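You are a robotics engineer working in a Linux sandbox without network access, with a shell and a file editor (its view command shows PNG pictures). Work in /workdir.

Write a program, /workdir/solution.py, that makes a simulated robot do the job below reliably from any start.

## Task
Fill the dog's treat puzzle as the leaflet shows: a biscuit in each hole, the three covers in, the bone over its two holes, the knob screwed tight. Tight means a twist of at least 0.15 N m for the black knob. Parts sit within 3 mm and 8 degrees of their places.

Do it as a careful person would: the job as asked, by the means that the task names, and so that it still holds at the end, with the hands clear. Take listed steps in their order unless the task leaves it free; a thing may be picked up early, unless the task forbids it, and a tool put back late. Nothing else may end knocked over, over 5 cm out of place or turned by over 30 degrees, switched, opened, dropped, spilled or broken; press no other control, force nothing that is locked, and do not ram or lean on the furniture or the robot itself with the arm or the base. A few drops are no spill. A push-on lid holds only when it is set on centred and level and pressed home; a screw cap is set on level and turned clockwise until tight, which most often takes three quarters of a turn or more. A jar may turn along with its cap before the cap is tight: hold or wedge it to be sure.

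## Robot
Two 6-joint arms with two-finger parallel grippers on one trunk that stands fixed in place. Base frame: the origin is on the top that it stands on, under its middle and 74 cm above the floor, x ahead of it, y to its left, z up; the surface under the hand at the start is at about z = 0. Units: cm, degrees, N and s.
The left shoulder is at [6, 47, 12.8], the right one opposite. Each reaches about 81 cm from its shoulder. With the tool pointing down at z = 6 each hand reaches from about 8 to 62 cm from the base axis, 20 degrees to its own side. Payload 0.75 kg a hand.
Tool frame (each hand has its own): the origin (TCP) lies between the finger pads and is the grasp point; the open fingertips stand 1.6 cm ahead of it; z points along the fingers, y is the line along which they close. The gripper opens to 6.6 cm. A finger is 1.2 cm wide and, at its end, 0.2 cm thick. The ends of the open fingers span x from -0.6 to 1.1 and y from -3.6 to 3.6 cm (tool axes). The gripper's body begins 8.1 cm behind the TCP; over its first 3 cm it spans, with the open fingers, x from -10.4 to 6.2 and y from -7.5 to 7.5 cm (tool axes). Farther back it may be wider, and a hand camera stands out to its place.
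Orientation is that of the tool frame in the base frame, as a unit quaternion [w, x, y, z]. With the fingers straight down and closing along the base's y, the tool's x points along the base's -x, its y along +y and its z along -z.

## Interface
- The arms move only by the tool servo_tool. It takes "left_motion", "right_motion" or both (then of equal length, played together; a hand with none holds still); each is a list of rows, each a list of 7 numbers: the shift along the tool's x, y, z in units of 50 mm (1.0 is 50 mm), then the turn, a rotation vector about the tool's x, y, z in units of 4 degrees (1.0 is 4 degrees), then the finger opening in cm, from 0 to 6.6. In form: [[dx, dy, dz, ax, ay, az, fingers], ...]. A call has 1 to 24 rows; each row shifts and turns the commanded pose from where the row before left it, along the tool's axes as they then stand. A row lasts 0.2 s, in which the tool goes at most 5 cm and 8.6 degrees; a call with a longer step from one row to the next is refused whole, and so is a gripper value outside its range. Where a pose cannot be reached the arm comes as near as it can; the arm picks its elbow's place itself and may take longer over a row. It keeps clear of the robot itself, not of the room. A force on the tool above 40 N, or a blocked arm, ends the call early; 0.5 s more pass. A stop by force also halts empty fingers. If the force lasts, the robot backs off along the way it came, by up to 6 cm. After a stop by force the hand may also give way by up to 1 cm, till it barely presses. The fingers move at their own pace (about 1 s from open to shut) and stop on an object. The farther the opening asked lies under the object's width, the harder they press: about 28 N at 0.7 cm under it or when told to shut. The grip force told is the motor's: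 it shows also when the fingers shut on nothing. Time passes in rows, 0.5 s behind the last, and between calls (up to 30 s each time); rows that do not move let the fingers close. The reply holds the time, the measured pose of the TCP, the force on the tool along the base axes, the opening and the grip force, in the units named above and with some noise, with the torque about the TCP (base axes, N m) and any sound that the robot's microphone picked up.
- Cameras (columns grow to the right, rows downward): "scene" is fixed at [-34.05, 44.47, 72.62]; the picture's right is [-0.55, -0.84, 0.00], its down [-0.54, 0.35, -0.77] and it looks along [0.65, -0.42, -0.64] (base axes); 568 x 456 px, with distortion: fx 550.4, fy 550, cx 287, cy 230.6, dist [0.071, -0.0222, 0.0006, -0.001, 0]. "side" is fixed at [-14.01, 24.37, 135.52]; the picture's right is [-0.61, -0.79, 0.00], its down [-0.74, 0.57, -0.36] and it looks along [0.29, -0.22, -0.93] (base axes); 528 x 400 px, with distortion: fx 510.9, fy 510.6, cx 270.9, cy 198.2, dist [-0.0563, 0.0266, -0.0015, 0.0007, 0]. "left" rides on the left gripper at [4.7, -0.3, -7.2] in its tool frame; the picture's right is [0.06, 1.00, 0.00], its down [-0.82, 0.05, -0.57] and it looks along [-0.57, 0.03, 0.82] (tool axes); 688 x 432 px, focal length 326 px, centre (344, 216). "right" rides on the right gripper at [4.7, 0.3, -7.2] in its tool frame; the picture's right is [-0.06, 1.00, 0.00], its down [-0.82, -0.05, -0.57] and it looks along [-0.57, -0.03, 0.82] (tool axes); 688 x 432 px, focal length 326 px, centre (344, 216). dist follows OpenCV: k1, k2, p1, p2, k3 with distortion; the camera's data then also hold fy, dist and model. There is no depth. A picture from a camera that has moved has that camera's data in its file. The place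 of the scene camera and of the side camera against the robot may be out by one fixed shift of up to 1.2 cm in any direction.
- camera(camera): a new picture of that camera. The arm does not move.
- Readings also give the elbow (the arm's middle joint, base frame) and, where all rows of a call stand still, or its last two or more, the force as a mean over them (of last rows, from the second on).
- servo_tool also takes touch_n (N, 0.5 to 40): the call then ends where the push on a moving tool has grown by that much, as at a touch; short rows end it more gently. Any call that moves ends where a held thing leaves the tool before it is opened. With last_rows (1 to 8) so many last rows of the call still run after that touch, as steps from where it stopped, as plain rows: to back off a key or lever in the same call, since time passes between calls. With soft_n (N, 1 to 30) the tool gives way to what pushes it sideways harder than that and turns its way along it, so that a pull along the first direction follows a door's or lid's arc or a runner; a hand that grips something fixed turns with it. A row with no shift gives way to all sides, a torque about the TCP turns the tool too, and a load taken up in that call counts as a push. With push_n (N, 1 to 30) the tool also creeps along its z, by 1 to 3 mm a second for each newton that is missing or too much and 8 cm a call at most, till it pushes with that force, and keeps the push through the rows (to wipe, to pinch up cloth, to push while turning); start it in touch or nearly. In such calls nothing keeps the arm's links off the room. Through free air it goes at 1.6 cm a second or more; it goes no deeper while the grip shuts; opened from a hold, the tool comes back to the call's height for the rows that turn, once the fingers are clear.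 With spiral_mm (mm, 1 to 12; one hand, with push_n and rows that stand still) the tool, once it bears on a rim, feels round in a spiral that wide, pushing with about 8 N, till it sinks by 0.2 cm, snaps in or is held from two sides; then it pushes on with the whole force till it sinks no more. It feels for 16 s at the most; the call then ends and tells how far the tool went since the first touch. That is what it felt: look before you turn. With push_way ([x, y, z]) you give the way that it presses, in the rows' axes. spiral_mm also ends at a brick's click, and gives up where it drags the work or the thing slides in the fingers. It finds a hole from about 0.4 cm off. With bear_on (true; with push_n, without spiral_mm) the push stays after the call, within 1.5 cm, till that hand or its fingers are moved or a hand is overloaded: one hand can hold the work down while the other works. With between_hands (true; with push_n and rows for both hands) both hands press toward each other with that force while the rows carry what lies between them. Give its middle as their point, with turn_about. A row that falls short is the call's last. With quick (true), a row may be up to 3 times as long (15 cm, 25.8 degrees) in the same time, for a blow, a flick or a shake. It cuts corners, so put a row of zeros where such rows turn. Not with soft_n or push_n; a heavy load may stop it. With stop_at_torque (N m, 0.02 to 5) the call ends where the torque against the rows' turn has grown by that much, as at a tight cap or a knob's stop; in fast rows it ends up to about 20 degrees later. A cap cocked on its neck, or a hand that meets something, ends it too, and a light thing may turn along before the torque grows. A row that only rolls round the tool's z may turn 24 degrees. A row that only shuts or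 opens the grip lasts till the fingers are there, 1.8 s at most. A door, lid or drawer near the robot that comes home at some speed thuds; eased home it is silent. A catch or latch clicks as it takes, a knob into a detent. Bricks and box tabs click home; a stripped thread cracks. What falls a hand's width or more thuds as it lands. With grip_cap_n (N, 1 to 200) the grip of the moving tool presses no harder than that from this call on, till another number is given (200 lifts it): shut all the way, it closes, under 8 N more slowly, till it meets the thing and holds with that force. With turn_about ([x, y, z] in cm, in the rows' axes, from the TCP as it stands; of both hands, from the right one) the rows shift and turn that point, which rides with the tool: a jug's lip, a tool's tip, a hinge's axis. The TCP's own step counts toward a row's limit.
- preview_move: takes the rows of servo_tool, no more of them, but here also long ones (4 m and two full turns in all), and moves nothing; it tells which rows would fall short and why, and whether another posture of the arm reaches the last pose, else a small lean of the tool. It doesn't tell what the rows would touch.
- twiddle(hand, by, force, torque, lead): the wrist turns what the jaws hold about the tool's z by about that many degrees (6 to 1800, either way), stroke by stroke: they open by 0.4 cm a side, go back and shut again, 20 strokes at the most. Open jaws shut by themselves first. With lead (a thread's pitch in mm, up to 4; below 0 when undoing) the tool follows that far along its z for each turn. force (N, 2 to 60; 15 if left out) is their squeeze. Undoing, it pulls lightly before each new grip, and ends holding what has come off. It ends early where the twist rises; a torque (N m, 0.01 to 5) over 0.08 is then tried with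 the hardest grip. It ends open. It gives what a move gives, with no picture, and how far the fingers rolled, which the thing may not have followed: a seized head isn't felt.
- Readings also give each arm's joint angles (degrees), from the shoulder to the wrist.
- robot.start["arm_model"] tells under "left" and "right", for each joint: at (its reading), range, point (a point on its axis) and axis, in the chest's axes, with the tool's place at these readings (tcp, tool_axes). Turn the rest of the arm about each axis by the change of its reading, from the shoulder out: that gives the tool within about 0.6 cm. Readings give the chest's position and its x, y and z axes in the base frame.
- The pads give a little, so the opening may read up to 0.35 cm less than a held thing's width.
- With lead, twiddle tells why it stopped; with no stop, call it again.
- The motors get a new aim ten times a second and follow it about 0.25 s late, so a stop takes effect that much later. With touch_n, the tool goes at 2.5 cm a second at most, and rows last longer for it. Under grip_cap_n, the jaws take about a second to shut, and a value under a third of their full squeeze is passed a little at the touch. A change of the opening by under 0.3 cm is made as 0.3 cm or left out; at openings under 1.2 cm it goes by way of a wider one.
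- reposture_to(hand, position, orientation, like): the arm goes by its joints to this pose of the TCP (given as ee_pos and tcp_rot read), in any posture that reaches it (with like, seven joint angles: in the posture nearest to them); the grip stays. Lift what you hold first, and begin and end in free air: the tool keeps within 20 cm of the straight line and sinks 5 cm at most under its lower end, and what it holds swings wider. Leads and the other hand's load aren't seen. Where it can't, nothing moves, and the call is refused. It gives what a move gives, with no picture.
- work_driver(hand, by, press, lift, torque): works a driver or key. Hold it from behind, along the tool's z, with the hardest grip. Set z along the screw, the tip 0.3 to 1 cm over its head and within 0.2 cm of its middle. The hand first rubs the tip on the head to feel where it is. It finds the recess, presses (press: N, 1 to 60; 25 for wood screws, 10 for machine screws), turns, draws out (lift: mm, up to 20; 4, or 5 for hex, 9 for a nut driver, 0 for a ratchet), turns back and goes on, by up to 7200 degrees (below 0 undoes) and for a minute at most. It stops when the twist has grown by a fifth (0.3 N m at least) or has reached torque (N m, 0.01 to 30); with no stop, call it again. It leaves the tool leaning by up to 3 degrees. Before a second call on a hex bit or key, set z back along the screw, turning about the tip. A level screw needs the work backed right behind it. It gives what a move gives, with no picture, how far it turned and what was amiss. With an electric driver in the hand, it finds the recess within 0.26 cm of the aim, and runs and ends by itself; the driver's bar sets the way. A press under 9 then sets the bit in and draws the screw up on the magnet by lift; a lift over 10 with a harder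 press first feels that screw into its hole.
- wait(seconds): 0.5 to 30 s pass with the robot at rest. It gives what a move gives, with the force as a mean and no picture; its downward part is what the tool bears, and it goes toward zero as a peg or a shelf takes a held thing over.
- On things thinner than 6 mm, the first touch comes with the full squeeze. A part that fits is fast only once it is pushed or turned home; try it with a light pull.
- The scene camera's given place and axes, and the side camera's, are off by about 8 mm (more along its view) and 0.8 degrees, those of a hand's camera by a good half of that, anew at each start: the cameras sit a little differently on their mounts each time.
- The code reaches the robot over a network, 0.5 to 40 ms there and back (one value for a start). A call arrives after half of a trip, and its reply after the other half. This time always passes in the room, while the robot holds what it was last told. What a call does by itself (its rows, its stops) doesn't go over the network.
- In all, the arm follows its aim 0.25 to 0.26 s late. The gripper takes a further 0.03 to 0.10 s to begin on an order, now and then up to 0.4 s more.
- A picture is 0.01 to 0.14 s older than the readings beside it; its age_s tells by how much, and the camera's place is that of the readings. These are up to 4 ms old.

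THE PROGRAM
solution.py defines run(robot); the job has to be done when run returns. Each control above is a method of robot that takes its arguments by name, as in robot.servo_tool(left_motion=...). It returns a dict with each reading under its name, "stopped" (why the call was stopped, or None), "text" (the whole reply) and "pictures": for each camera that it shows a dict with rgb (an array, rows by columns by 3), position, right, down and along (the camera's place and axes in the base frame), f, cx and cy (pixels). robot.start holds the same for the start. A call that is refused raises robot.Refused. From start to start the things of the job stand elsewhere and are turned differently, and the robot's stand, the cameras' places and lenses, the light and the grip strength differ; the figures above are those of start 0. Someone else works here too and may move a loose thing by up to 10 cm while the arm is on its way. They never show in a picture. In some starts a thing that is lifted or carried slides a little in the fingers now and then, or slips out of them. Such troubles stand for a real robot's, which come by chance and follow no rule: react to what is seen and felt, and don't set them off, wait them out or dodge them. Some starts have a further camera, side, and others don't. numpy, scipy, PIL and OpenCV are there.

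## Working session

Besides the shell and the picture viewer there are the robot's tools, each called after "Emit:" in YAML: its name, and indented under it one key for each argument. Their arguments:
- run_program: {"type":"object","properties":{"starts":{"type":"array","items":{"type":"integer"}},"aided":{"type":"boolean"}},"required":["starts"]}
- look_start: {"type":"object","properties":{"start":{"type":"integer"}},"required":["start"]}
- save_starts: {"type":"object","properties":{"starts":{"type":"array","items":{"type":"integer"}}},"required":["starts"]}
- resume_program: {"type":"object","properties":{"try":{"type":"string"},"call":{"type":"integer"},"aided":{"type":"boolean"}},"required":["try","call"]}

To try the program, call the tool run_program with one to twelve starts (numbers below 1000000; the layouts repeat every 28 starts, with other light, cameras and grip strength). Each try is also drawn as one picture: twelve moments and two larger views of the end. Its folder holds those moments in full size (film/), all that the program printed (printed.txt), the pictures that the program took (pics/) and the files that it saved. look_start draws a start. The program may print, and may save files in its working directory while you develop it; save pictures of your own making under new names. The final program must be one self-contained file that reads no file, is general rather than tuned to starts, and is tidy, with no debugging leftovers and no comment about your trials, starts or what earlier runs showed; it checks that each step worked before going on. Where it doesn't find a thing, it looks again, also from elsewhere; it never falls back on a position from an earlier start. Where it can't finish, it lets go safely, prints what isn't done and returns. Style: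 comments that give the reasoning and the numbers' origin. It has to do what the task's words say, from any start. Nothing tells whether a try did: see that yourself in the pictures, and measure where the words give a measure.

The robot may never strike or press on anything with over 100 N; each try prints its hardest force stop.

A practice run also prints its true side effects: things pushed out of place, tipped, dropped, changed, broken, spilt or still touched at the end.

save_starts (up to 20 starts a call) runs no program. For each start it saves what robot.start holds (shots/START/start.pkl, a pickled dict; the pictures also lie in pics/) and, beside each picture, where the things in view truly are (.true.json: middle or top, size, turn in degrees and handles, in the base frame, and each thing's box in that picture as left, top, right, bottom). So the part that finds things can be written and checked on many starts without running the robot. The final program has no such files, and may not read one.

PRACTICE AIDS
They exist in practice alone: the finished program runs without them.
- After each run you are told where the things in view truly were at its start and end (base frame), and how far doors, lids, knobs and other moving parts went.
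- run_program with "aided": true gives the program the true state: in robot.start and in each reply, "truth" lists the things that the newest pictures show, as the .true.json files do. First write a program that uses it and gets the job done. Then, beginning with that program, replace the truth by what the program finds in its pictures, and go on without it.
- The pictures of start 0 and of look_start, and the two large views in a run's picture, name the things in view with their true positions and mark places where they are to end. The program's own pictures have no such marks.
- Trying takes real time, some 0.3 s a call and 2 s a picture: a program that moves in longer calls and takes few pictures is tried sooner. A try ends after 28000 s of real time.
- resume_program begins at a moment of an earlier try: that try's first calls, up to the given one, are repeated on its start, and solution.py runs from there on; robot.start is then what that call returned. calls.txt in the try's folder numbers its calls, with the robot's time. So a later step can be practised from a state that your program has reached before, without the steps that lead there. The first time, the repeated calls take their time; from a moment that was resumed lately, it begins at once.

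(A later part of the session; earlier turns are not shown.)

```bash
cd /workdir; ls; ls dev dev/src; wc -l dev/src/*
```

```text
dev
pics
runs
shots
solution.py
start0
view
dev:
G.pkl
XS.pkl
XS_old.pkl
__pycache__
bfit0.pkl
bfit1.pkl
boardba.py
cal_017.6.pkl
close018.pkl
colst.pkl
colstat.py
dbg.py
e1.py
e2.py
ed.py
exp.py
explore_lib.py
geo0.py
harness.py
kin.py
lag018.pkl
lib.py
load.py
loader.py
loader_exp.py
mkst.py
mont.py
plot.py
shifts018.pkl
src
src_old
summ.py
t1.py
t2.py
t3.py
t4.py
t5.py
t6.py
t6b.py
t7.py
tau018.pkl
u1.py
u10.py
u11.py
u12.py
u13.py
u14.py
u15.py
u16.py
u17.py
u2.py
u3.py
u4.py
u5.py
u6.py
u7.py
u8.py
u9.py
v1.py
v2.py
v3.py
v4.py
v5.py
v6.py
v7.py
v8.py
v9.py
vis.py
w1.py
w10.py
w11.py
w12.py
w13.py
w14.py
w15.py
w16.py
w17.py
w18.py
w2.py
w3.py
w4.py
w5.py
w6.py
w7.py
w8.py
w9.py
x1.py
x10.py
x11.py
x2.py
x3.py
x4.py
x5.py
x6.py
x7.py
x8.py
x9.py
xlib.py
y1.py

dev/src:
10_geometry.py
20_shapes.py
25_things.py
30_vision.py
40_arm.py
50_calibration.py
60_scene.py
70_plan.py
80_job.py
   166 dev/src/10_geometry.py
   154 dev/src/20_shapes.py
   144 dev/src/25_things.py
   225 dev/src/30_vision.py
   190 dev/src/40_arm.py
    92 dev/src/50_calibration.py
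   275 dev/src/60_scene.py
   268 dev/src/70_plan.py
   571 dev/src/80_job.py
  2085 total
```

```bash
cd /workdir/dev/src; cat 10_geometry.py 20_shapes.py 25_things.py 30_vision.py
```

```text
import collections
import copy
import functools
import itertools

import cv2
import numpy as np
from numpy.linalg import inv, norm
from scipy.optimize import least_squares
from scipy.spatial.transform import Rotation

# ---------------------------------------------------------------------------
# Rigid motions. Lengths are in cm and angles in degrees throughout.
# ---------------------------------------------------------------------------

UP = np.array([0.0, 0.0, 1.0])


def rot_x(angle):
    c, s = np.cos(np.radians(angle)), np.sin(np.radians(angle))
    return np.array([[1, 0, 0], [0, c, -s], [0, s, c]])


def rot_y(angle):
    c, s = np.cos(np.radians(angle)), np.sin(np.radians(angle))
    return np.array([[c, 0, s], [0, 1, 0], [-s, 0, c]])


def rot_z(angle):
    c, s = np.cos(np.radians(angle)), np.sin(np.radians(angle))
    return np.array([[c, -s, 0], [s, c, 0], [0, 0, 1]])


def rot_from_vector(vector):
    return cv2.Rodrigues(np.radians(np.asarray(vector, float)))[0]


def vector_from_rot(rot):
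    return np.degrees(Rotation.from_matrix(rot).as_rotvec())


def pose(rot=np.eye(3), place=(0, 0, 0)):
    result = np.eye(4)
    result[:3, :3], result[:3, 3] = rot, place
    return result


def upright(x, y, z=0.0, yaw=0.0):
    return pose(rot_z(yaw), (x, y, z))


def moved(frame, shift):
    """The pose shifted along the base axes."""
    return pose(frame[:3, :3], frame[:3, 3] + shift)


def carry(frame, points):
    return np.asarray(points) @ frame[:3, :3].T + frame[:3, 3]


def nudged(frame, step):
    """The pose after a step (shift, rotation vector) in its own axes."""
    return frame @ pose(rot_from_vector(step[3:]), step[:3])


def step_between(first, second):
    change = inv(first) @ second
    return np.r_[change[:3, 3], vector_from_rot(change[:3, :3])]


def yaw_of(frame):
    return np.degrees(np.arctan2(frame[1, 0] - frame[0, 1], frame[0, 0] + frame[1, 1]))


def lean_of(frame):
    return np.degrees(np.arccos(np.clip(frame[2, 2], -1, 1)))


def levelled(frame):
    return upright(*frame[:3, 3], yaw_of(frame))


def pivoted(frame, rot, point):
    """The pose turned about a point; rot and point are in the axes that the pose is given in."""
    return pose(rot, point - rot @ point) @ frame


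def wrap(angle, period=360.0):
    return (angle + period / 2) % period - period / 2


def apart(first, second):
    """Distance of two poses, seen from above."""
    return norm(first[:2, 3] - second[:2, 3])


def ramp(value, low, high):
    return np.clip((value - low) / (high - low), 0, 1)


def unit(vectors):
    return vectors / (norm(vectors, axis=-1, keepdims=True) + 1e-12)


# ---------------------------------------------------------------------------
# The arms. Link lengths and joint ranges are those of robot.start["arm_model"].
# ---------------------------------------------------------------------------

SHOULDER = {"left": np.array([6.0, 47.0, 12.8]), "right": np.array([6.0, -47.0, 12.8])}
UPPER_ARM = np.array([5.95, 0.0, 30.0])
FOREARM = 30.0
WRIST_TO_TCP = 19.97
JOINT_LOW = np.array([-175.0, -104.0, 2.0, -175.0, -105.0, -175.0])
JOINT_HIGH = np.array([175.0, 70.0, 178.0, 175.0, 126.0, 175.0])


def arm_chain(side, q):
    """Elbow, wrist and tool pose at the joint angles q."""
    upper = rot_z(q[0]) @ rot_y(q[1])
    fore = upper @ rot_y(q[2])
    tool = fore @ rot_z(q[3]) @ rot_y(q[4]) @ rot_z(q[5])
    elbow = SHOULDER[side] + upper @ UPPER_ARM
    wrist = elbow + FOREARM * fore[:, 2]
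    return elbow, wrist, pose(tool, wrist + WRIST_TO_TCP * tool[:, 2])


def forward(side, q):
    return arm_chain(side, q)[2]


def point_rates(side, q, point=(0, 0, 0)):
    """How far a point of the tool goes for a degree of each joint (3 x 6)."""
    here = carry(forward(side, q), point)
    return np.array([carry(forward(side, q + change), point) - here for change in 0.01 * np.eye(6)]).T / 0.01


def backward(side, tool):
    """Joint angles (elbow up) for a tool pose, or None where it is out of reach."""
    wrist = tool[:3, 3] - WRIST_TO_TCP * tool[:3, 2] - SHOULDER[side]
    upper, crank = norm(UPPER_ARM), np.arctan2(UPPER_ARM[0], UPPER_ARM[2])
    cosine = (wrist @ wrist - upper**2 - FOREARM**2) / (2 * upper * FOREARM)
    if abs(cosine) > 1:
        return None
    bend = np.arccos(cosine)
    pitch = np.arctan2(norm(wrist[:2]), wrist[2])
    pitch -= np.arctan2(FOREARM * np.sin(bend), upper + FOREARM * cosine)
    q = np.degrees([np.arctan2(wrist[1], wrist[0]), pitch - crank, bend + crank])
    rest = (rot_z(q[0]) @ rot_y(q[1] + q[2])).T @ tool[:3, :3]
    hand = [np.arctan2(rest[1, 2], rest[0, 2]), np.arccos(np.clip(rest[2, 2], -1, 1)),
            np.arctan2(rest[2, 1], -rest[2, 0])]
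    return np.r_[q, np.degrees(hand)]


def hand_pose(place, yaw, tilt=0.0):
    """Fingers down and closing level; tilt swings them forward, towards the heading yaw."""
    return pose(rot_z(yaw) @ rot_y(180 - tilt), place)


def nearest_side(place):
    return "left" if place[1] > 0 else "right"


def heading(side, place):
    """The yaw at which the hand faces away from its shoulder."""
    away = np.asarray(place)[:2] - SHOULDER[side][:2]
    return np.degrees(np.arctan2(away[1], away[0]))
# ---------------------------------------------------------------------------
# Shapes of the things, as the edges that a camera sees of them. The sizes were
# measured in close-up pictures. A part's origin is the middle of its underside.
# ---------------------------------------------------------------------------


def circle(radius, centre=(0, 0), count=36):
    turn = np.linspace(0, 2 * np.pi, count, endpoint=False)
    return np.c_[np.cos(turn), np.sin(turn)] * radius + centre


def rectangle(half_x, half_y):
    return np.array([[1, 1], [-1, 1], [-1, -1], [1, -1]]) * (half_x, half_y)


def blunt_triangle(to_side, to_corner):
    """Equilateral with cut corners, one of which points along +y."""
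    half = (2 * to_side - to_corner) / np.sqrt(3)
    corner = np.array([[half, to_corner], [-half, to_corner]])
    return np.vstack([corner @ rot_z(turn)[:2, :2].T for turn in (0, 120, 240)])


def along_loop(loop, count):
    """Evenly spread points of an anticlockwise loop, and the outward normals there."""
    sides = np.roll(loop, -1, 0) - loop
    starts = np.r_[0, np.cumsum(norm(sides, axis=1))]
    way = (np.arange(count) + 0.5) / count * starts[-1]
    side = np.searchsorted(starts, way) - 1
    along = unit(sides)[side]
    return loop[side] + along * (way - starts[side])[:, None], along[:, ::-1] * (1, -1)


def at_height(flat, height):
    return np.c_[flat, np.full(len(flat), height)]


class Shape:
    """Convex solids, and points on their edges and on marks on their faces.

    Each point knows the two faces that meet there. Where just one of them faces
    the camera it lies on the outline, at which the solid's colour ends. Where
    both do it lies on a crease, which shows as a step in shading.
    """

    def __init__(self):
        self.solids, self.colours, self.samples = [], [], {}

    def _add(self, colour, point, along, out, faces, crease=False, mark=False):
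        if colour not in self.colours:
            self.colours.append(colour)
        count = len(point)
        new = dict(point=point, along=along, out=out,
                   first=np.broadcast_to(faces[0], (count, 3)),
                   second=np.broadcast_to(faces[1], (count, 3)),
                   colour=np.full(count, self.colours.index(colour)),
                   crease=np.full(count, crease), mark=np.full(count, mark),
                   solid=np.full(count, len(self.solids) - 1))
        self.samples = {key: np.concatenate([self.samples.get(key, value[:0]), value])
                        for key, value in new.items()}

    def solid(self, colour, loop, profile, count, creases=()):
        """A prism on the loop; profile lists (inset, height) from the bottom up."""
        sides = unit(np.roll(loop, -1, 0) - loop)[:, ::-1] * (1, -1)
        before = np.roll(sides, 1, 0)
        mitre = (sides + before) / (1 + (sides * before).sum(1))[:, None]
        rings = [at_height(loop - inset * mitre, height) for inset, height in profile]
        slopes = unit(np.diff(np.array(profile, float), axis=0))[:, ::-1]
        slopes = np.vstack([(0, -1), slopes, (0, 1)])

        def face(outward, level):
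            return at_height(outward * slopes[level, 0], slopes[level, 1])

        normals = np.vstack([face(sides, level) for level in range(len(slopes))])
        limits = (normals * np.vstack(rings[:1] + rings)).sum(1)
        distinct = slice(len(loop) - 1, 1 - len(loop))  # the two end faces come once per side
        self.solids.append((normals[distinct], limits[distinct], np.vstack(rings)))
        if colour is None:
            return self
        for level, ring in enumerate(rings):
            flat, outward = along_loop(ring[:, :2], count)
            faces = face(outward, level), face(outward, level + 1)
            self._add(colour, at_height(flat, ring[0, 2]), at_height(outward[:, ::-1] * (-1, 1), 0),
                      faces[0] + faces[1], faces, crease=level in creases)
        for level in range(1, len(rings)):
            rise = rings[level] - rings[level - 1]
            faces = face(sides, level), face(before, level)
            for share in (0.25, 0.5, 0.75) if rise[0, 2] > 0.5 else ():
                self._add(colour, rings[level - 1] + share * rise, unit(rise), faces[0] + faces[1], faces)
        return self

    def mark(self, loop, height, count, cone=0.0):
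        """A dark patch or hole on an upper face; with a cone it shows from steeply above only."""
        flat, outward = along_loop(loop, count)
        faces = at_height(outward * cone, 1), at_height(-outward * cone, 1)
        self._add("dark", at_height(flat, height), at_height(outward[:, ::-1] * (-1, 1), 0),
                  at_height(outward, 0), faces, mark=True)
        return self

    def finger_edge(self, start, end, out, count):
        """An edge of a finger, which the hand's camera always sees from behind."""
        points = np.linspace(start, end, count + 4)[2:-2]
        self._add("finger", points, np.tile(unit(end - start), (count, 1)), np.tile(out, (count, 1)),
                  (-UP, -UP), mark=True)
        return self

    def above(self, height):
        """The shape without the edges under a height, which are hidden while it sits in a hole."""
        upper = copy.copy(self)
        upper.samples = {key: value[self.samples["point"][:, 2] > height] for key, value in self.samples.items()}
        return upper

    def joined(self, other, placed):
        """This shape and another, which stands at a pose in this one's frame, as one."""
        whole, added = Shape(), dict(other.samples)
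        whole.colours = self.colours + other.colours
        whole.solids = self.solids + [(*planes, corners)
                                      for planes, corners in zip(other.planes_at(placed), other.corners_at(placed))]
        added.update({key: added[key] @ placed[:3, :3].T for key in ("along", "out", "first", "second")},
                     point=carry(placed, added["point"]), colour=added["colour"] + len(self.colours),
                     solid=added["solid"] + len(self.solids))
        whole.samples = {key: np.concatenate([value, added[key]]) for key, value in self.samples.items()}
        return whole

    def corners_at(self, placed):
        return [carry(placed, corners) for _, _, corners in self.solids]

    def planes_at(self, placed, margin=0.0):
        """Each solid, grown by the margin, as the half-spaces normals @ point < limits."""
        turned = [(normals @ placed[:3, :3].T, limits) for normals, limits, _ in self.solids]
        return [(normals, limits + normals @ placed[:3, 3] + margin) for normals, limits in turned]

    def corners(self):
        return np.vstack([solid[2] for solid in self.solids])

    def seen_from(self, eye):
        """The samples that show from the eye, which is given in the shape's frame."""
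        samples = self.samples
        rays = eye - samples["point"]
        first, second = ((rays * samples[key]).sum(1) > 0 for key in ("first", "second"))
        shows = np.where(first & second, samples["crease"] | samples["mark"],
                         (first != second) & ~samples["mark"])
        for number, (normals, limits, _) in enumerate(self.solids):
            index = np.flatnonzero(shows & (samples["solid"] != number))
            # A ray is inside a convex solid between its last entry and its first exit;
            # 0.05 cm of margin also drops points that merely touch another solid.
            depth = limits + 0.05 - samples["point"][index] @ normals.T
            rate = rays[index] @ normals.T
            cross = depth / np.where(abs(rate) < 1e-9, 1e-9, rate)
            enter = np.where(rate < -1e-9, cross, 0).max(1, initial=0)
            leave = np.where(rate >= -1e-9, cross, 1).min(1, initial=1)
            shows[index[enter < leave]] = False
        seen = {key: samples[key][shows] for key in ("point", "along", "out", "colour", "mark")}
        seen["crease"] = (first & second & samples["crease"])[shows]
        return seen
FIRM = 200  # as a cap on the grip force: none, which leaves about 28 N


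class Kind:
    """A sort of loose part and how it is gripped.

    colour: the map in which it is looked for. period: the turn after which it looks and fits the
    same (0 if round). width: what the fingers close on. tips: how high over its underside the
    fingertips end. squeeze: the grip force in N.
    """

    def __init__(self, name, shape, colour, period, width, tips, squeeze):
        self.name, self.shape, self.colour, self.period = name, shape, colour, period
        self.width, self.tips, self.squeeze = width, tips, squeeze
        self.height = shape.corners()[:, 2].max()
        self.radius = norm(shape.corners()[:, :2], axis=1).max()
        self.footprint = cv2.contourArea(cv2.convexHull(shape.corners()[:, :2].astype(np.float32)))

    def lowest(self, placed):
        return carry(placed, self.shape.corners())[:, 2].min()

    def likenesses(self):
        """The turns that leave the part as it is; for a round one, every 10 degrees."""
        return np.arange(0, 360, self.period or 10)


def cover_kind(name, colour, plate, period):
    """A bevelled plate with a wooden handle; the fingers take the handle's 2.1 cm head."""
    shape = Shape().solid(colour, plate, [(0.08, 0), (0, 0.08), (0, 0.8), (0.1, 0.9)], 48, creases=(2,))
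    shape.solid(None, circle(0.6, count=12), [(0, 0.9), (0, 1.92)], 0)
    shape.solid("wood", circle(1.05), [(0, 1.92), (0, 3.1), (0.3, 3.4)], 24, creases=(1, 2))
    return Kind(name, shape, colour, period, width=2.1, tips=1.7, squeeze=FIRM)


def bone_shape():
    shape = Shape().solid("white", rectangle(6.4, 1.8), [(0, 0), (0, 1.6)], 90, creases=(1,))
    shape.mark(circle(0.63), 1.6, 20)
    for lobe in rectangle(6.4, 1.2):
        shape.solid("white", circle(1.5, lobe, 24), [(0, 0), (0, 1.6)], 20, creases=(1,))
< truncated lines 360-408 >
...]
        blots += [(circle(1) * (0.28, 0.37) + toe, 6)
                  for toe in ((0.42, 1.47), (-0.42, 1.47), (1.07, 0.81), (-1.07, 0.81))]
        for loop, count in blots:
            shape.mark(carry(paw, at_height(loop, 0))[:, :2], 0, count)
    return shape.solid(None, circle(0.57, STUD, 10), [(0, 0), (0, STUD_HEIGHT)], 0)


BOARD = board_shape()

# The leaflet is an A3 sheet on a stand. Its frame lies on the table under the middle of the
# sheet's lower edge, with x pointing away from the reader; the sheet leans back by 27 degrees.
SHEET = Shape().solid("white", rectangle(14.85, 21.0), [(0, -0.05), (0, 0)], 120)
SHEET_IN_LEAFLET = pose(rot_y(-63), rot_y(-63) @ (14.85, 0, 0))
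LEAFLET = Shape().solid(None, np.array([[0, 0], [19.3, 0], [13.5, 26.5]]), [(0, -21), (0, 21)], 0)
LEAFLET_UPRIGHT = pose(rot_x(90))

# The fingers in the tool frame, as the hand cameras show them: (x, y beyond the gap, z).
FINGER_OUTLINE = np.array([[1.72, 2.16, -2.7], [0.82, 0.18, 1.79], [0.82, 0.0, 1.79],
                           [-0.17, 0.0, 1.79], [-1.9, 0.48, -3.0]])
FINGER_HULL = np.array([[0.82, 0.0, 1.79], [-0.17, 0.0, 1.79], [0.82, 0.2, 1.79], [-0.17, 0.2, 1.79],
                        [1.0, 0.6, 0.85], [-0.5, 0.6, 0.85], [1.2, 1.0, -0.1], [-0.85, 1.0, -0.1],
                        [1.4, 1.4, -1.0], [-1.2, 1.4, -1.0], [1.8, 2.3, -3.0], [-1.9, 2.3, -3.0],
                        [2.3, 3.6, -5.0], [-2.6, 3.6, -5.0]])
PAD = np.array([0.3, 0.0, 1.39])  # middle of the grip, 0.4 cm behind the fingertips
OPEN = 6.6


def both_fingers(points, gap):
    return [(points + (0, gap / 2, 0)) * (1, sign, 1) for sign in (1, -1)]


def finger_shape(gap):
    shape = Shape()
    for sign, (back, outer, near, far, root) in zip((1, -1), both_fingers(FINGER_OUTLINE, gap)):
        shape.finger_edge(0.6 * back + 0.4 * outer, outer, (0, sign, 1), 14)
        shape.finger_edge(near, far, (0, -sign, 0), 6).finger_edge(far, root, (0, -sign, 0), 16)
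    return shape


def finger_screens(gap):
    """Two convex pieces per finger that cover what it hides, out to the picture's border."""
    inner = np.array([[-2.98, 0.78, -6.0]])
    wedge = np.vstack([FINGER_OUTLINE, inner])
    flank = np.vstack([FINGER_OUTLINE[:1], inner, FINGER_OUTLINE[:1] + (0, 9, 0), inner + (0, 9, 0)])
    return both_fingers(wedge, gap) + both_fingers(flank, gap)


def gripper_body():
    """Points on the gripper's body, as the robot's description gives it, and on the wrist."""
    rim = along_loop(rectangle(8.3, 7.5) + (-2.1, 0), 20)[0]
    rim = np.vstack([rim, rectangle(8.3, 7.5) + (-2.1, 0), rectangle(4, 4)])
    wrist = [at_height(circle(5.0, count=8), z) for z in (-17, -21, -25)]
    return np.vstack([at_height(rim, -8.1), at_height(rim, -13.0)] + wrist)


GRIPPER_BODY = gripper_body()
# ---------------------------------------------------------------------------
# Pictures, and fitting a shape's pose to the edges in one.
# ---------------------------------------------------------------------------


def colour_maps(rgb):
    """For each material how much each pixel looks like it, from 0 to 1.

    The logs of red and of blue over green change little with light and shade. Typical
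    (red, blue): table (-0.3, -0.5), wood (0.2, -0.8), biscuit (0.7, -1.2), covers (1.8, -0.6),
    (-0.7, 0.6) and (-1.0, -1.2), bone and knob (0, -0.1). Faces that are lit by the board turn
    towards its colour, and wood in the shade reddens, though less than a biscuit as dark.
    """
    log = np.log(rgb + 8)
    red, blue, bright = log[..., 0] - log[..., 1], log[..., 2] - log[..., 1], rgb.max(2)
    dark = -1.2 * np.log(rgb[..., :2].mean(2) + 15)
    warm = ramp(-blue, 0.25, 0.45)
    off_table = ramp(red, -0.22, -0.08)
    return {
        "dark": dark,
        "finger": np.minimum(dark, -1.2 * np.log(50)),  # without the edges between a finger's own faces
        "table": ramp(-red, 0.05, 0.18) * ramp(-blue, 0.05, 0.2),
        "wood": ramp(red, -0.15, 0.12) * warm * ramp(-red, -1.1, -0.7),
        "biscuit": ramp(red + 0.0015 * bright, 0.68, 0.88) * warm * ramp(-red, -1.5, -1.1),
        "red": ramp(red + 0.25 * blue, 0.6, 1.0),
        "blue": 0.5 * ramp(blue, -0.42, -0.1) + 0.5 * ramp(blue - 0.5 * red, 0.1, 0.55),
        "green": ramp(-red - 0.6 * blue, 0.7, 1.1) * ramp(-blue, 0.2, 0.5),
        "white": off_table * ramp(blue, -0.6, -0.38) * ramp(-red, -0.4, -0.25) * ramp(bright, 60, 130),
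        "black": np.maximum(ramp(-bright, -50, -25), off_table * ramp(-red, -0.7, -0.5) * ramp(-bright, -125, -75)),
    }


def white_balance(picture):
    """Gains that take a camera's colour cast out, going by the green of the table."""
    log = np.log(cv2.GaussianBlur(picture["rgb"].astype(np.float32), (0, 0), 1) + 8)
    red, blue = log[..., 0] - log[..., 1], log[..., 2] - log[..., 1]
    green = (red < -0.08) & (red > -0.7) & (blue < -0.15) & (log[..., 1] > 4)
    if green.mean() < 0.03:
        return np.ones(3, np.float32)
    return np.exp([-0.29 - np.median(red[green]), 0, -0.47 - np.median(blue[green])]).astype(np.float32)


def pick_pixels(image, pixels):
    pixels = pixels.astype(np.float32)
    return cv2.remap(image, pixels[..., 0], pixels[..., 1], cv2.INTER_LINEAR, borderValue=0)


class View:
    """A picture of a hand camera. `free` is 1 where nothing is known to be in the way."""

    def __init__(self, picture, camera, balance):
        rgb = cv2.GaussianBlur(picture["rgb"] * balance, (0, 0), 0.7)
        self.maps = colour_maps(rgb)
        self.shade = np.sqrt(rgb + 2)  # evens out the contrast of dark and of light things
        self.camera = camera
        self.focal = picture["f"]
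        self.centre = np.array([picture["cx"], picture["cy"]]) - 0.5
        self.free = np.ones(rgb.shape[:2], np.float32)

    def pixels(self, points):
        """Pixels of points that are given in the camera's frame."""
        return points[..., :2] / np.maximum(points[..., 2:], 0.3) * self.focal + self.centre

    def project(self, points):
        return self.pixels(carry(inv(self.camera), points))

    def on_plane(self, pixels, height):
        rays = at_height((pixels - self.centre) / self.focal, 1) @ self.camera[:3, :3].T
        eye = self.camera[:3, 3]
        return eye + rays * ((height - eye[2]) / np.minimum(rays[:, 2:], -1e-3))

    def hiding(self, solids, margin=2):
        """The same view with the convex solids (corners in the base frame) masked out."""
        other = copy.copy(self)
        other.free = self.free.copy()
        for corners in solids:
            local = carry(inv(self.camera), corners)
            if local[:, 2].max() > 0.3:
                outline = cv2.convexHull(np.round(self.pixels(local)).astype(np.int32))
                cv2.fillConvexPoly(other.free, outline, 0)
                cv2.polylines(other.free, [outline], True, 0, 2 * margin + 1)
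        return other


def project_edges(view, shape, placed):
    """The shape's visible edge points, with their pixels and outward normals in the picture."""
    relative = inv(view.camera) @ placed
    edges = shape.seen_from(inv(relative)[:3, 3])
    local = carry(relative, edges["point"])
    pixel = view.pixels(local)
    along = unit(view.pixels(local + 0.01 * edges["along"] @ relative[:3, :3].T) - pixel)
    out = view.pixels(local + 0.01 * edges["out"] @ relative[:3, :3].T) - pixel
    normal = along[:, ::-1] * (1, -1)
    edges.update(pixel=pixel, normal=normal * np.where((normal * out).sum(1) < 0, -1, 1)[:, None])
    in_view = (local[:, 2] > 1) & (abs(pixel - view.centre) < view.centre - 2).all(1)
    return {key: value[in_view] for key, value in edges.items()}


def edge_strength(view, shape, edges, offsets):
    """Along each normal, at offsets half a pixel apart: how much it looks like that edge."""
    offsets = offsets[0] + 0.5 * np.arange(-3, len(offsets) + 3)
    line = edges["pixel"][:, None] + offsets[:, None] * edges["normal"][:, None]
    aside = (edges["normal"][:, ::-1] * (1, -1))[:, None]
    lines = np.concatenate([line - aside, line, line + aside])

    def profile(image):
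        values = pick_pixels(image, lines)
        return values.reshape(3, len(line), *values.shape[1:]).mean(0)

    colour = np.choose(edges["colour"][:, None], [profile(view.maps[name]) for name in shape.colours])
    shade, free = profile(view.shade), pick_pixels(view.free, line) > 0.99
    slope = norm(shade[:, 4:-2] - shade[:, 2:-4], axis=2)
    inside, outside = colour[:, :-6], colour[:, 6:]
    # A crease, or an outline before a like colour, shows by the step in shading alone.
    by_shading = np.where(edges["crease"], 1.0, np.where(edges["mark"], 0.0, 0.4))[:, None]
    strength = by_shading * ramp(slope, 0.1, 0.8) * np.minimum(inside, outside) + np.maximum(inside - outside, 0)
    free = free[:, :-6] & free[:, 6:]
    return np.clip(strength, 0, 1) * free, slope, free


def find_edges(view, shape, placed, reach):
    """Looks for each edge point within reach (pixels) of where it is expected."""
    edges = project_edges(view, shape, placed)
    if len(edges["pixel"]) < 8:
        return None
    offsets = np.arange(-reach - 2, reach + 2.1, 0.5)
    strength, slope, free = edge_strength(view, shape, edges, offsets)
    rows = np.arange(len(slope))
    best = 4 + np.argmax((strength * np.exp(-0.6 * (offsets / reach) ** 2))[:, 4:-4], 1)
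    # Colour tells which edge it is, but the steepest shading tells best just where.
    window = best[:, None] + np.arange(-3, 4)
    peak = window[rows, np.argmax(slope[rows[:, None], window], 1)]
    before, top, after = (slope[rows, peak + k] for k in (-1, 0, 1))
    fine = np.clip(0.5 * (before - after) / np.minimum(before - 2 * top + after, -1e-6), -0.5, 0.5)
    edges["found"] = edges["pixel"] + (offsets[peak] + 0.5 * fine)[:, None] * edges["normal"]
    edges["hit"] = strength[rows, best] > 0.2
    return {key: value[free[:, len(offsets) // 2]] for key, value in edges.items()}


class Fit:
    """A pose, the share and number of edge points that agree, and the information matrix."""

    def __init__(self, placed, score=0.0, count=0, information=None):
        self.pose, self.score, self.count, self.information = placed, score, count, information


def fit_shape(view, shape, expected, spread, start=None, reaches=(6, 4, 2, 2), axes=None):
    """Robust least squares on the edges. spread: how far (shift, turn) the pose may be from the
    expected one, in its own axes or in the given ones."""
    into_axes = np.eye(6) if axes is None else np.kron(np.eye(2), axes.T @ expected[:3, :3])
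    prior = into_axes.T @ np.diag(1 / np.square(spread)) @ into_axes
    placed = expected if start is None else start
    for reach in reaches:
        edges = find_edges(view, shape, placed, reach)
        if edges is None or edges["hit"].sum() < 8:
            return Fit(placed)
        point, normal, found = (edges[key][edges["hit"]] for key in ("point", "normal", "found"))
        for width in np.maximum(reach * np.array([0.8, 0.5, 0.35]), 0.9):
            relative = inv(view.camera) @ placed
            local = carry(relative, point)
            miss = ((found - view.pixels(local)) * normal).sum(1)
            pull = np.c_[normal, -(normal * local[:, :2]).sum(1) / local[:, 2]] * view.focal / local[:, 2:]
            pull = pull @ relative[:3, :3]
            rate = np.c_[pull, np.radians(np.cross(point, pull))]
            # Neighbouring points err alike, so each counts as if it were good to 1.5 pixels.
            weight = 1 / (1 + (miss / width) ** 2) ** 2 / 1.5**2
            information = rate.T @ (rate * weight[:, None])
            wanted = rate.T @ (weight * miss) - prior @ step_between(expected, placed)
            placed = nudged(placed, np.linalg.solve(information + prior, wanted))
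    count = int((abs(miss) < 1.2).sum())
    return Fit(placed, count / len(edges["hit"]), count, information)


def match_poses(view, shape, poses, radius):
    """Slides the outline of each pose over the picture by up to radius (cm); best ones first."""
    ranked = []
    for placed in poses:
        edges = project_edges(view, shape, placed)
        outline = ~edges["crease"] & ~edges["mark"]
        if outline.sum() < 8:
            continue
        keep = np.flatnonzero(outline)[:: 1 + outline.sum() // 60]
        pixel, normal, colour = (edges[key][keep] for key in ("pixel", "normal", "colour"))
        depth = carry(inv(view.camera), placed[:3, 3])[2]
        steps = np.linspace(-radius, radius, 2 * int(np.ceil(radius / max(0.13, 2 * depth / view.focal))) + 1)
        shifts = np.stack(np.meshgrid(steps, steps), -1).reshape(-1, 2)
        total = np.zeros(len(shifts))
        for number in np.unique(colour):
            at = pixel[colour == number] + shifts[:, None] * view.focal / depth
            gap = max(2.0, 0.12 * view.focal / depth) * normal[colour == number]
            image = view.maps[shape.colours[number]]
            drop = pick_pixels(image, at - gap) - pick_pixels(image, at + gap)
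            total += (drop * pick_pixels(view.free, at)).sum(1)
        shift = view.camera[:3, :2] @ shifts[np.argmax(total)]
        ranked.append((total.max() / len(keep), moved(placed, shift)))
    return [placed for _, placed in sorted(ranked, key=lambda entry: -entry[0])]


def find_board(view, spread):
    """Looks for the board anywhere in the picture; None if it is not there."""
    cell = 0.5
    xs, ys = np.arange(-25, 85, cell), np.arange(-75, 75, cell)
    ground = at_height(np.stack(np.meshgrid(xs, ys), -1).reshape(-1, 2), BOARD_TOP)
    pixels = view.project(ground).reshape(len(ys), len(xs), 2)
    wood, free = pick_pixels(view.maps["wood"], pixels), pick_pixels(view.free, pixels)
    if (wood * free).sum() * cell**2 < 30:
        return None
    # Seen from straight above, wood should fill the outline and end there, and holes be dark.
    light = -pick_pixels(view.maps["dark"], pixels)
    bright = ramp(light - np.percentile(light[wood * free > 0.5], 70), -0.9, -0.3)
    plan = (wood * (0.4 + 0.6 * bright) - 0.45) * free
    template = np.zeros((88, 88), np.float32)
    template[19:69, 9:79] = -1
    template[25:63, 15:73] = 1
    for x, y in PLAIN_HOLES + tuple(centre for centre, _ in RECESSES.values()):
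        cv2.circle(template, (round(43.5 + x / cell), round(43.5 + y / cell)), 3, -2, -1)
    peaks = []
    for yaw in range(0, 360, 6):
        turned = cv2.warpAffine(template, cv2.getRotationMatrix2D((43.5, 43.5), -yaw, 1), (88, 88))
        _, height, _, (column, row) = cv2.minMaxLoc(cv2.matchTemplate(plan, turned, cv2.TM_CCORR))
        peaks.append((height, upright(xs[column] + 43.5 * cell, ys[row] + 43.5 * cell, BOARD_TOP, yaw)))
    fits = [fit_shape(view, BOARD, placed, spread, reaches=(14, 12, 9, 6, 4, 2, 2))
            for _, placed in sorted(peaks, key=lambda peak: -peak[0])[:8]]
    best = max(fits, key=lambda fit: fit.count * fit.score)
    return best if best.score > 0.7 and best.count > 110 else None
```

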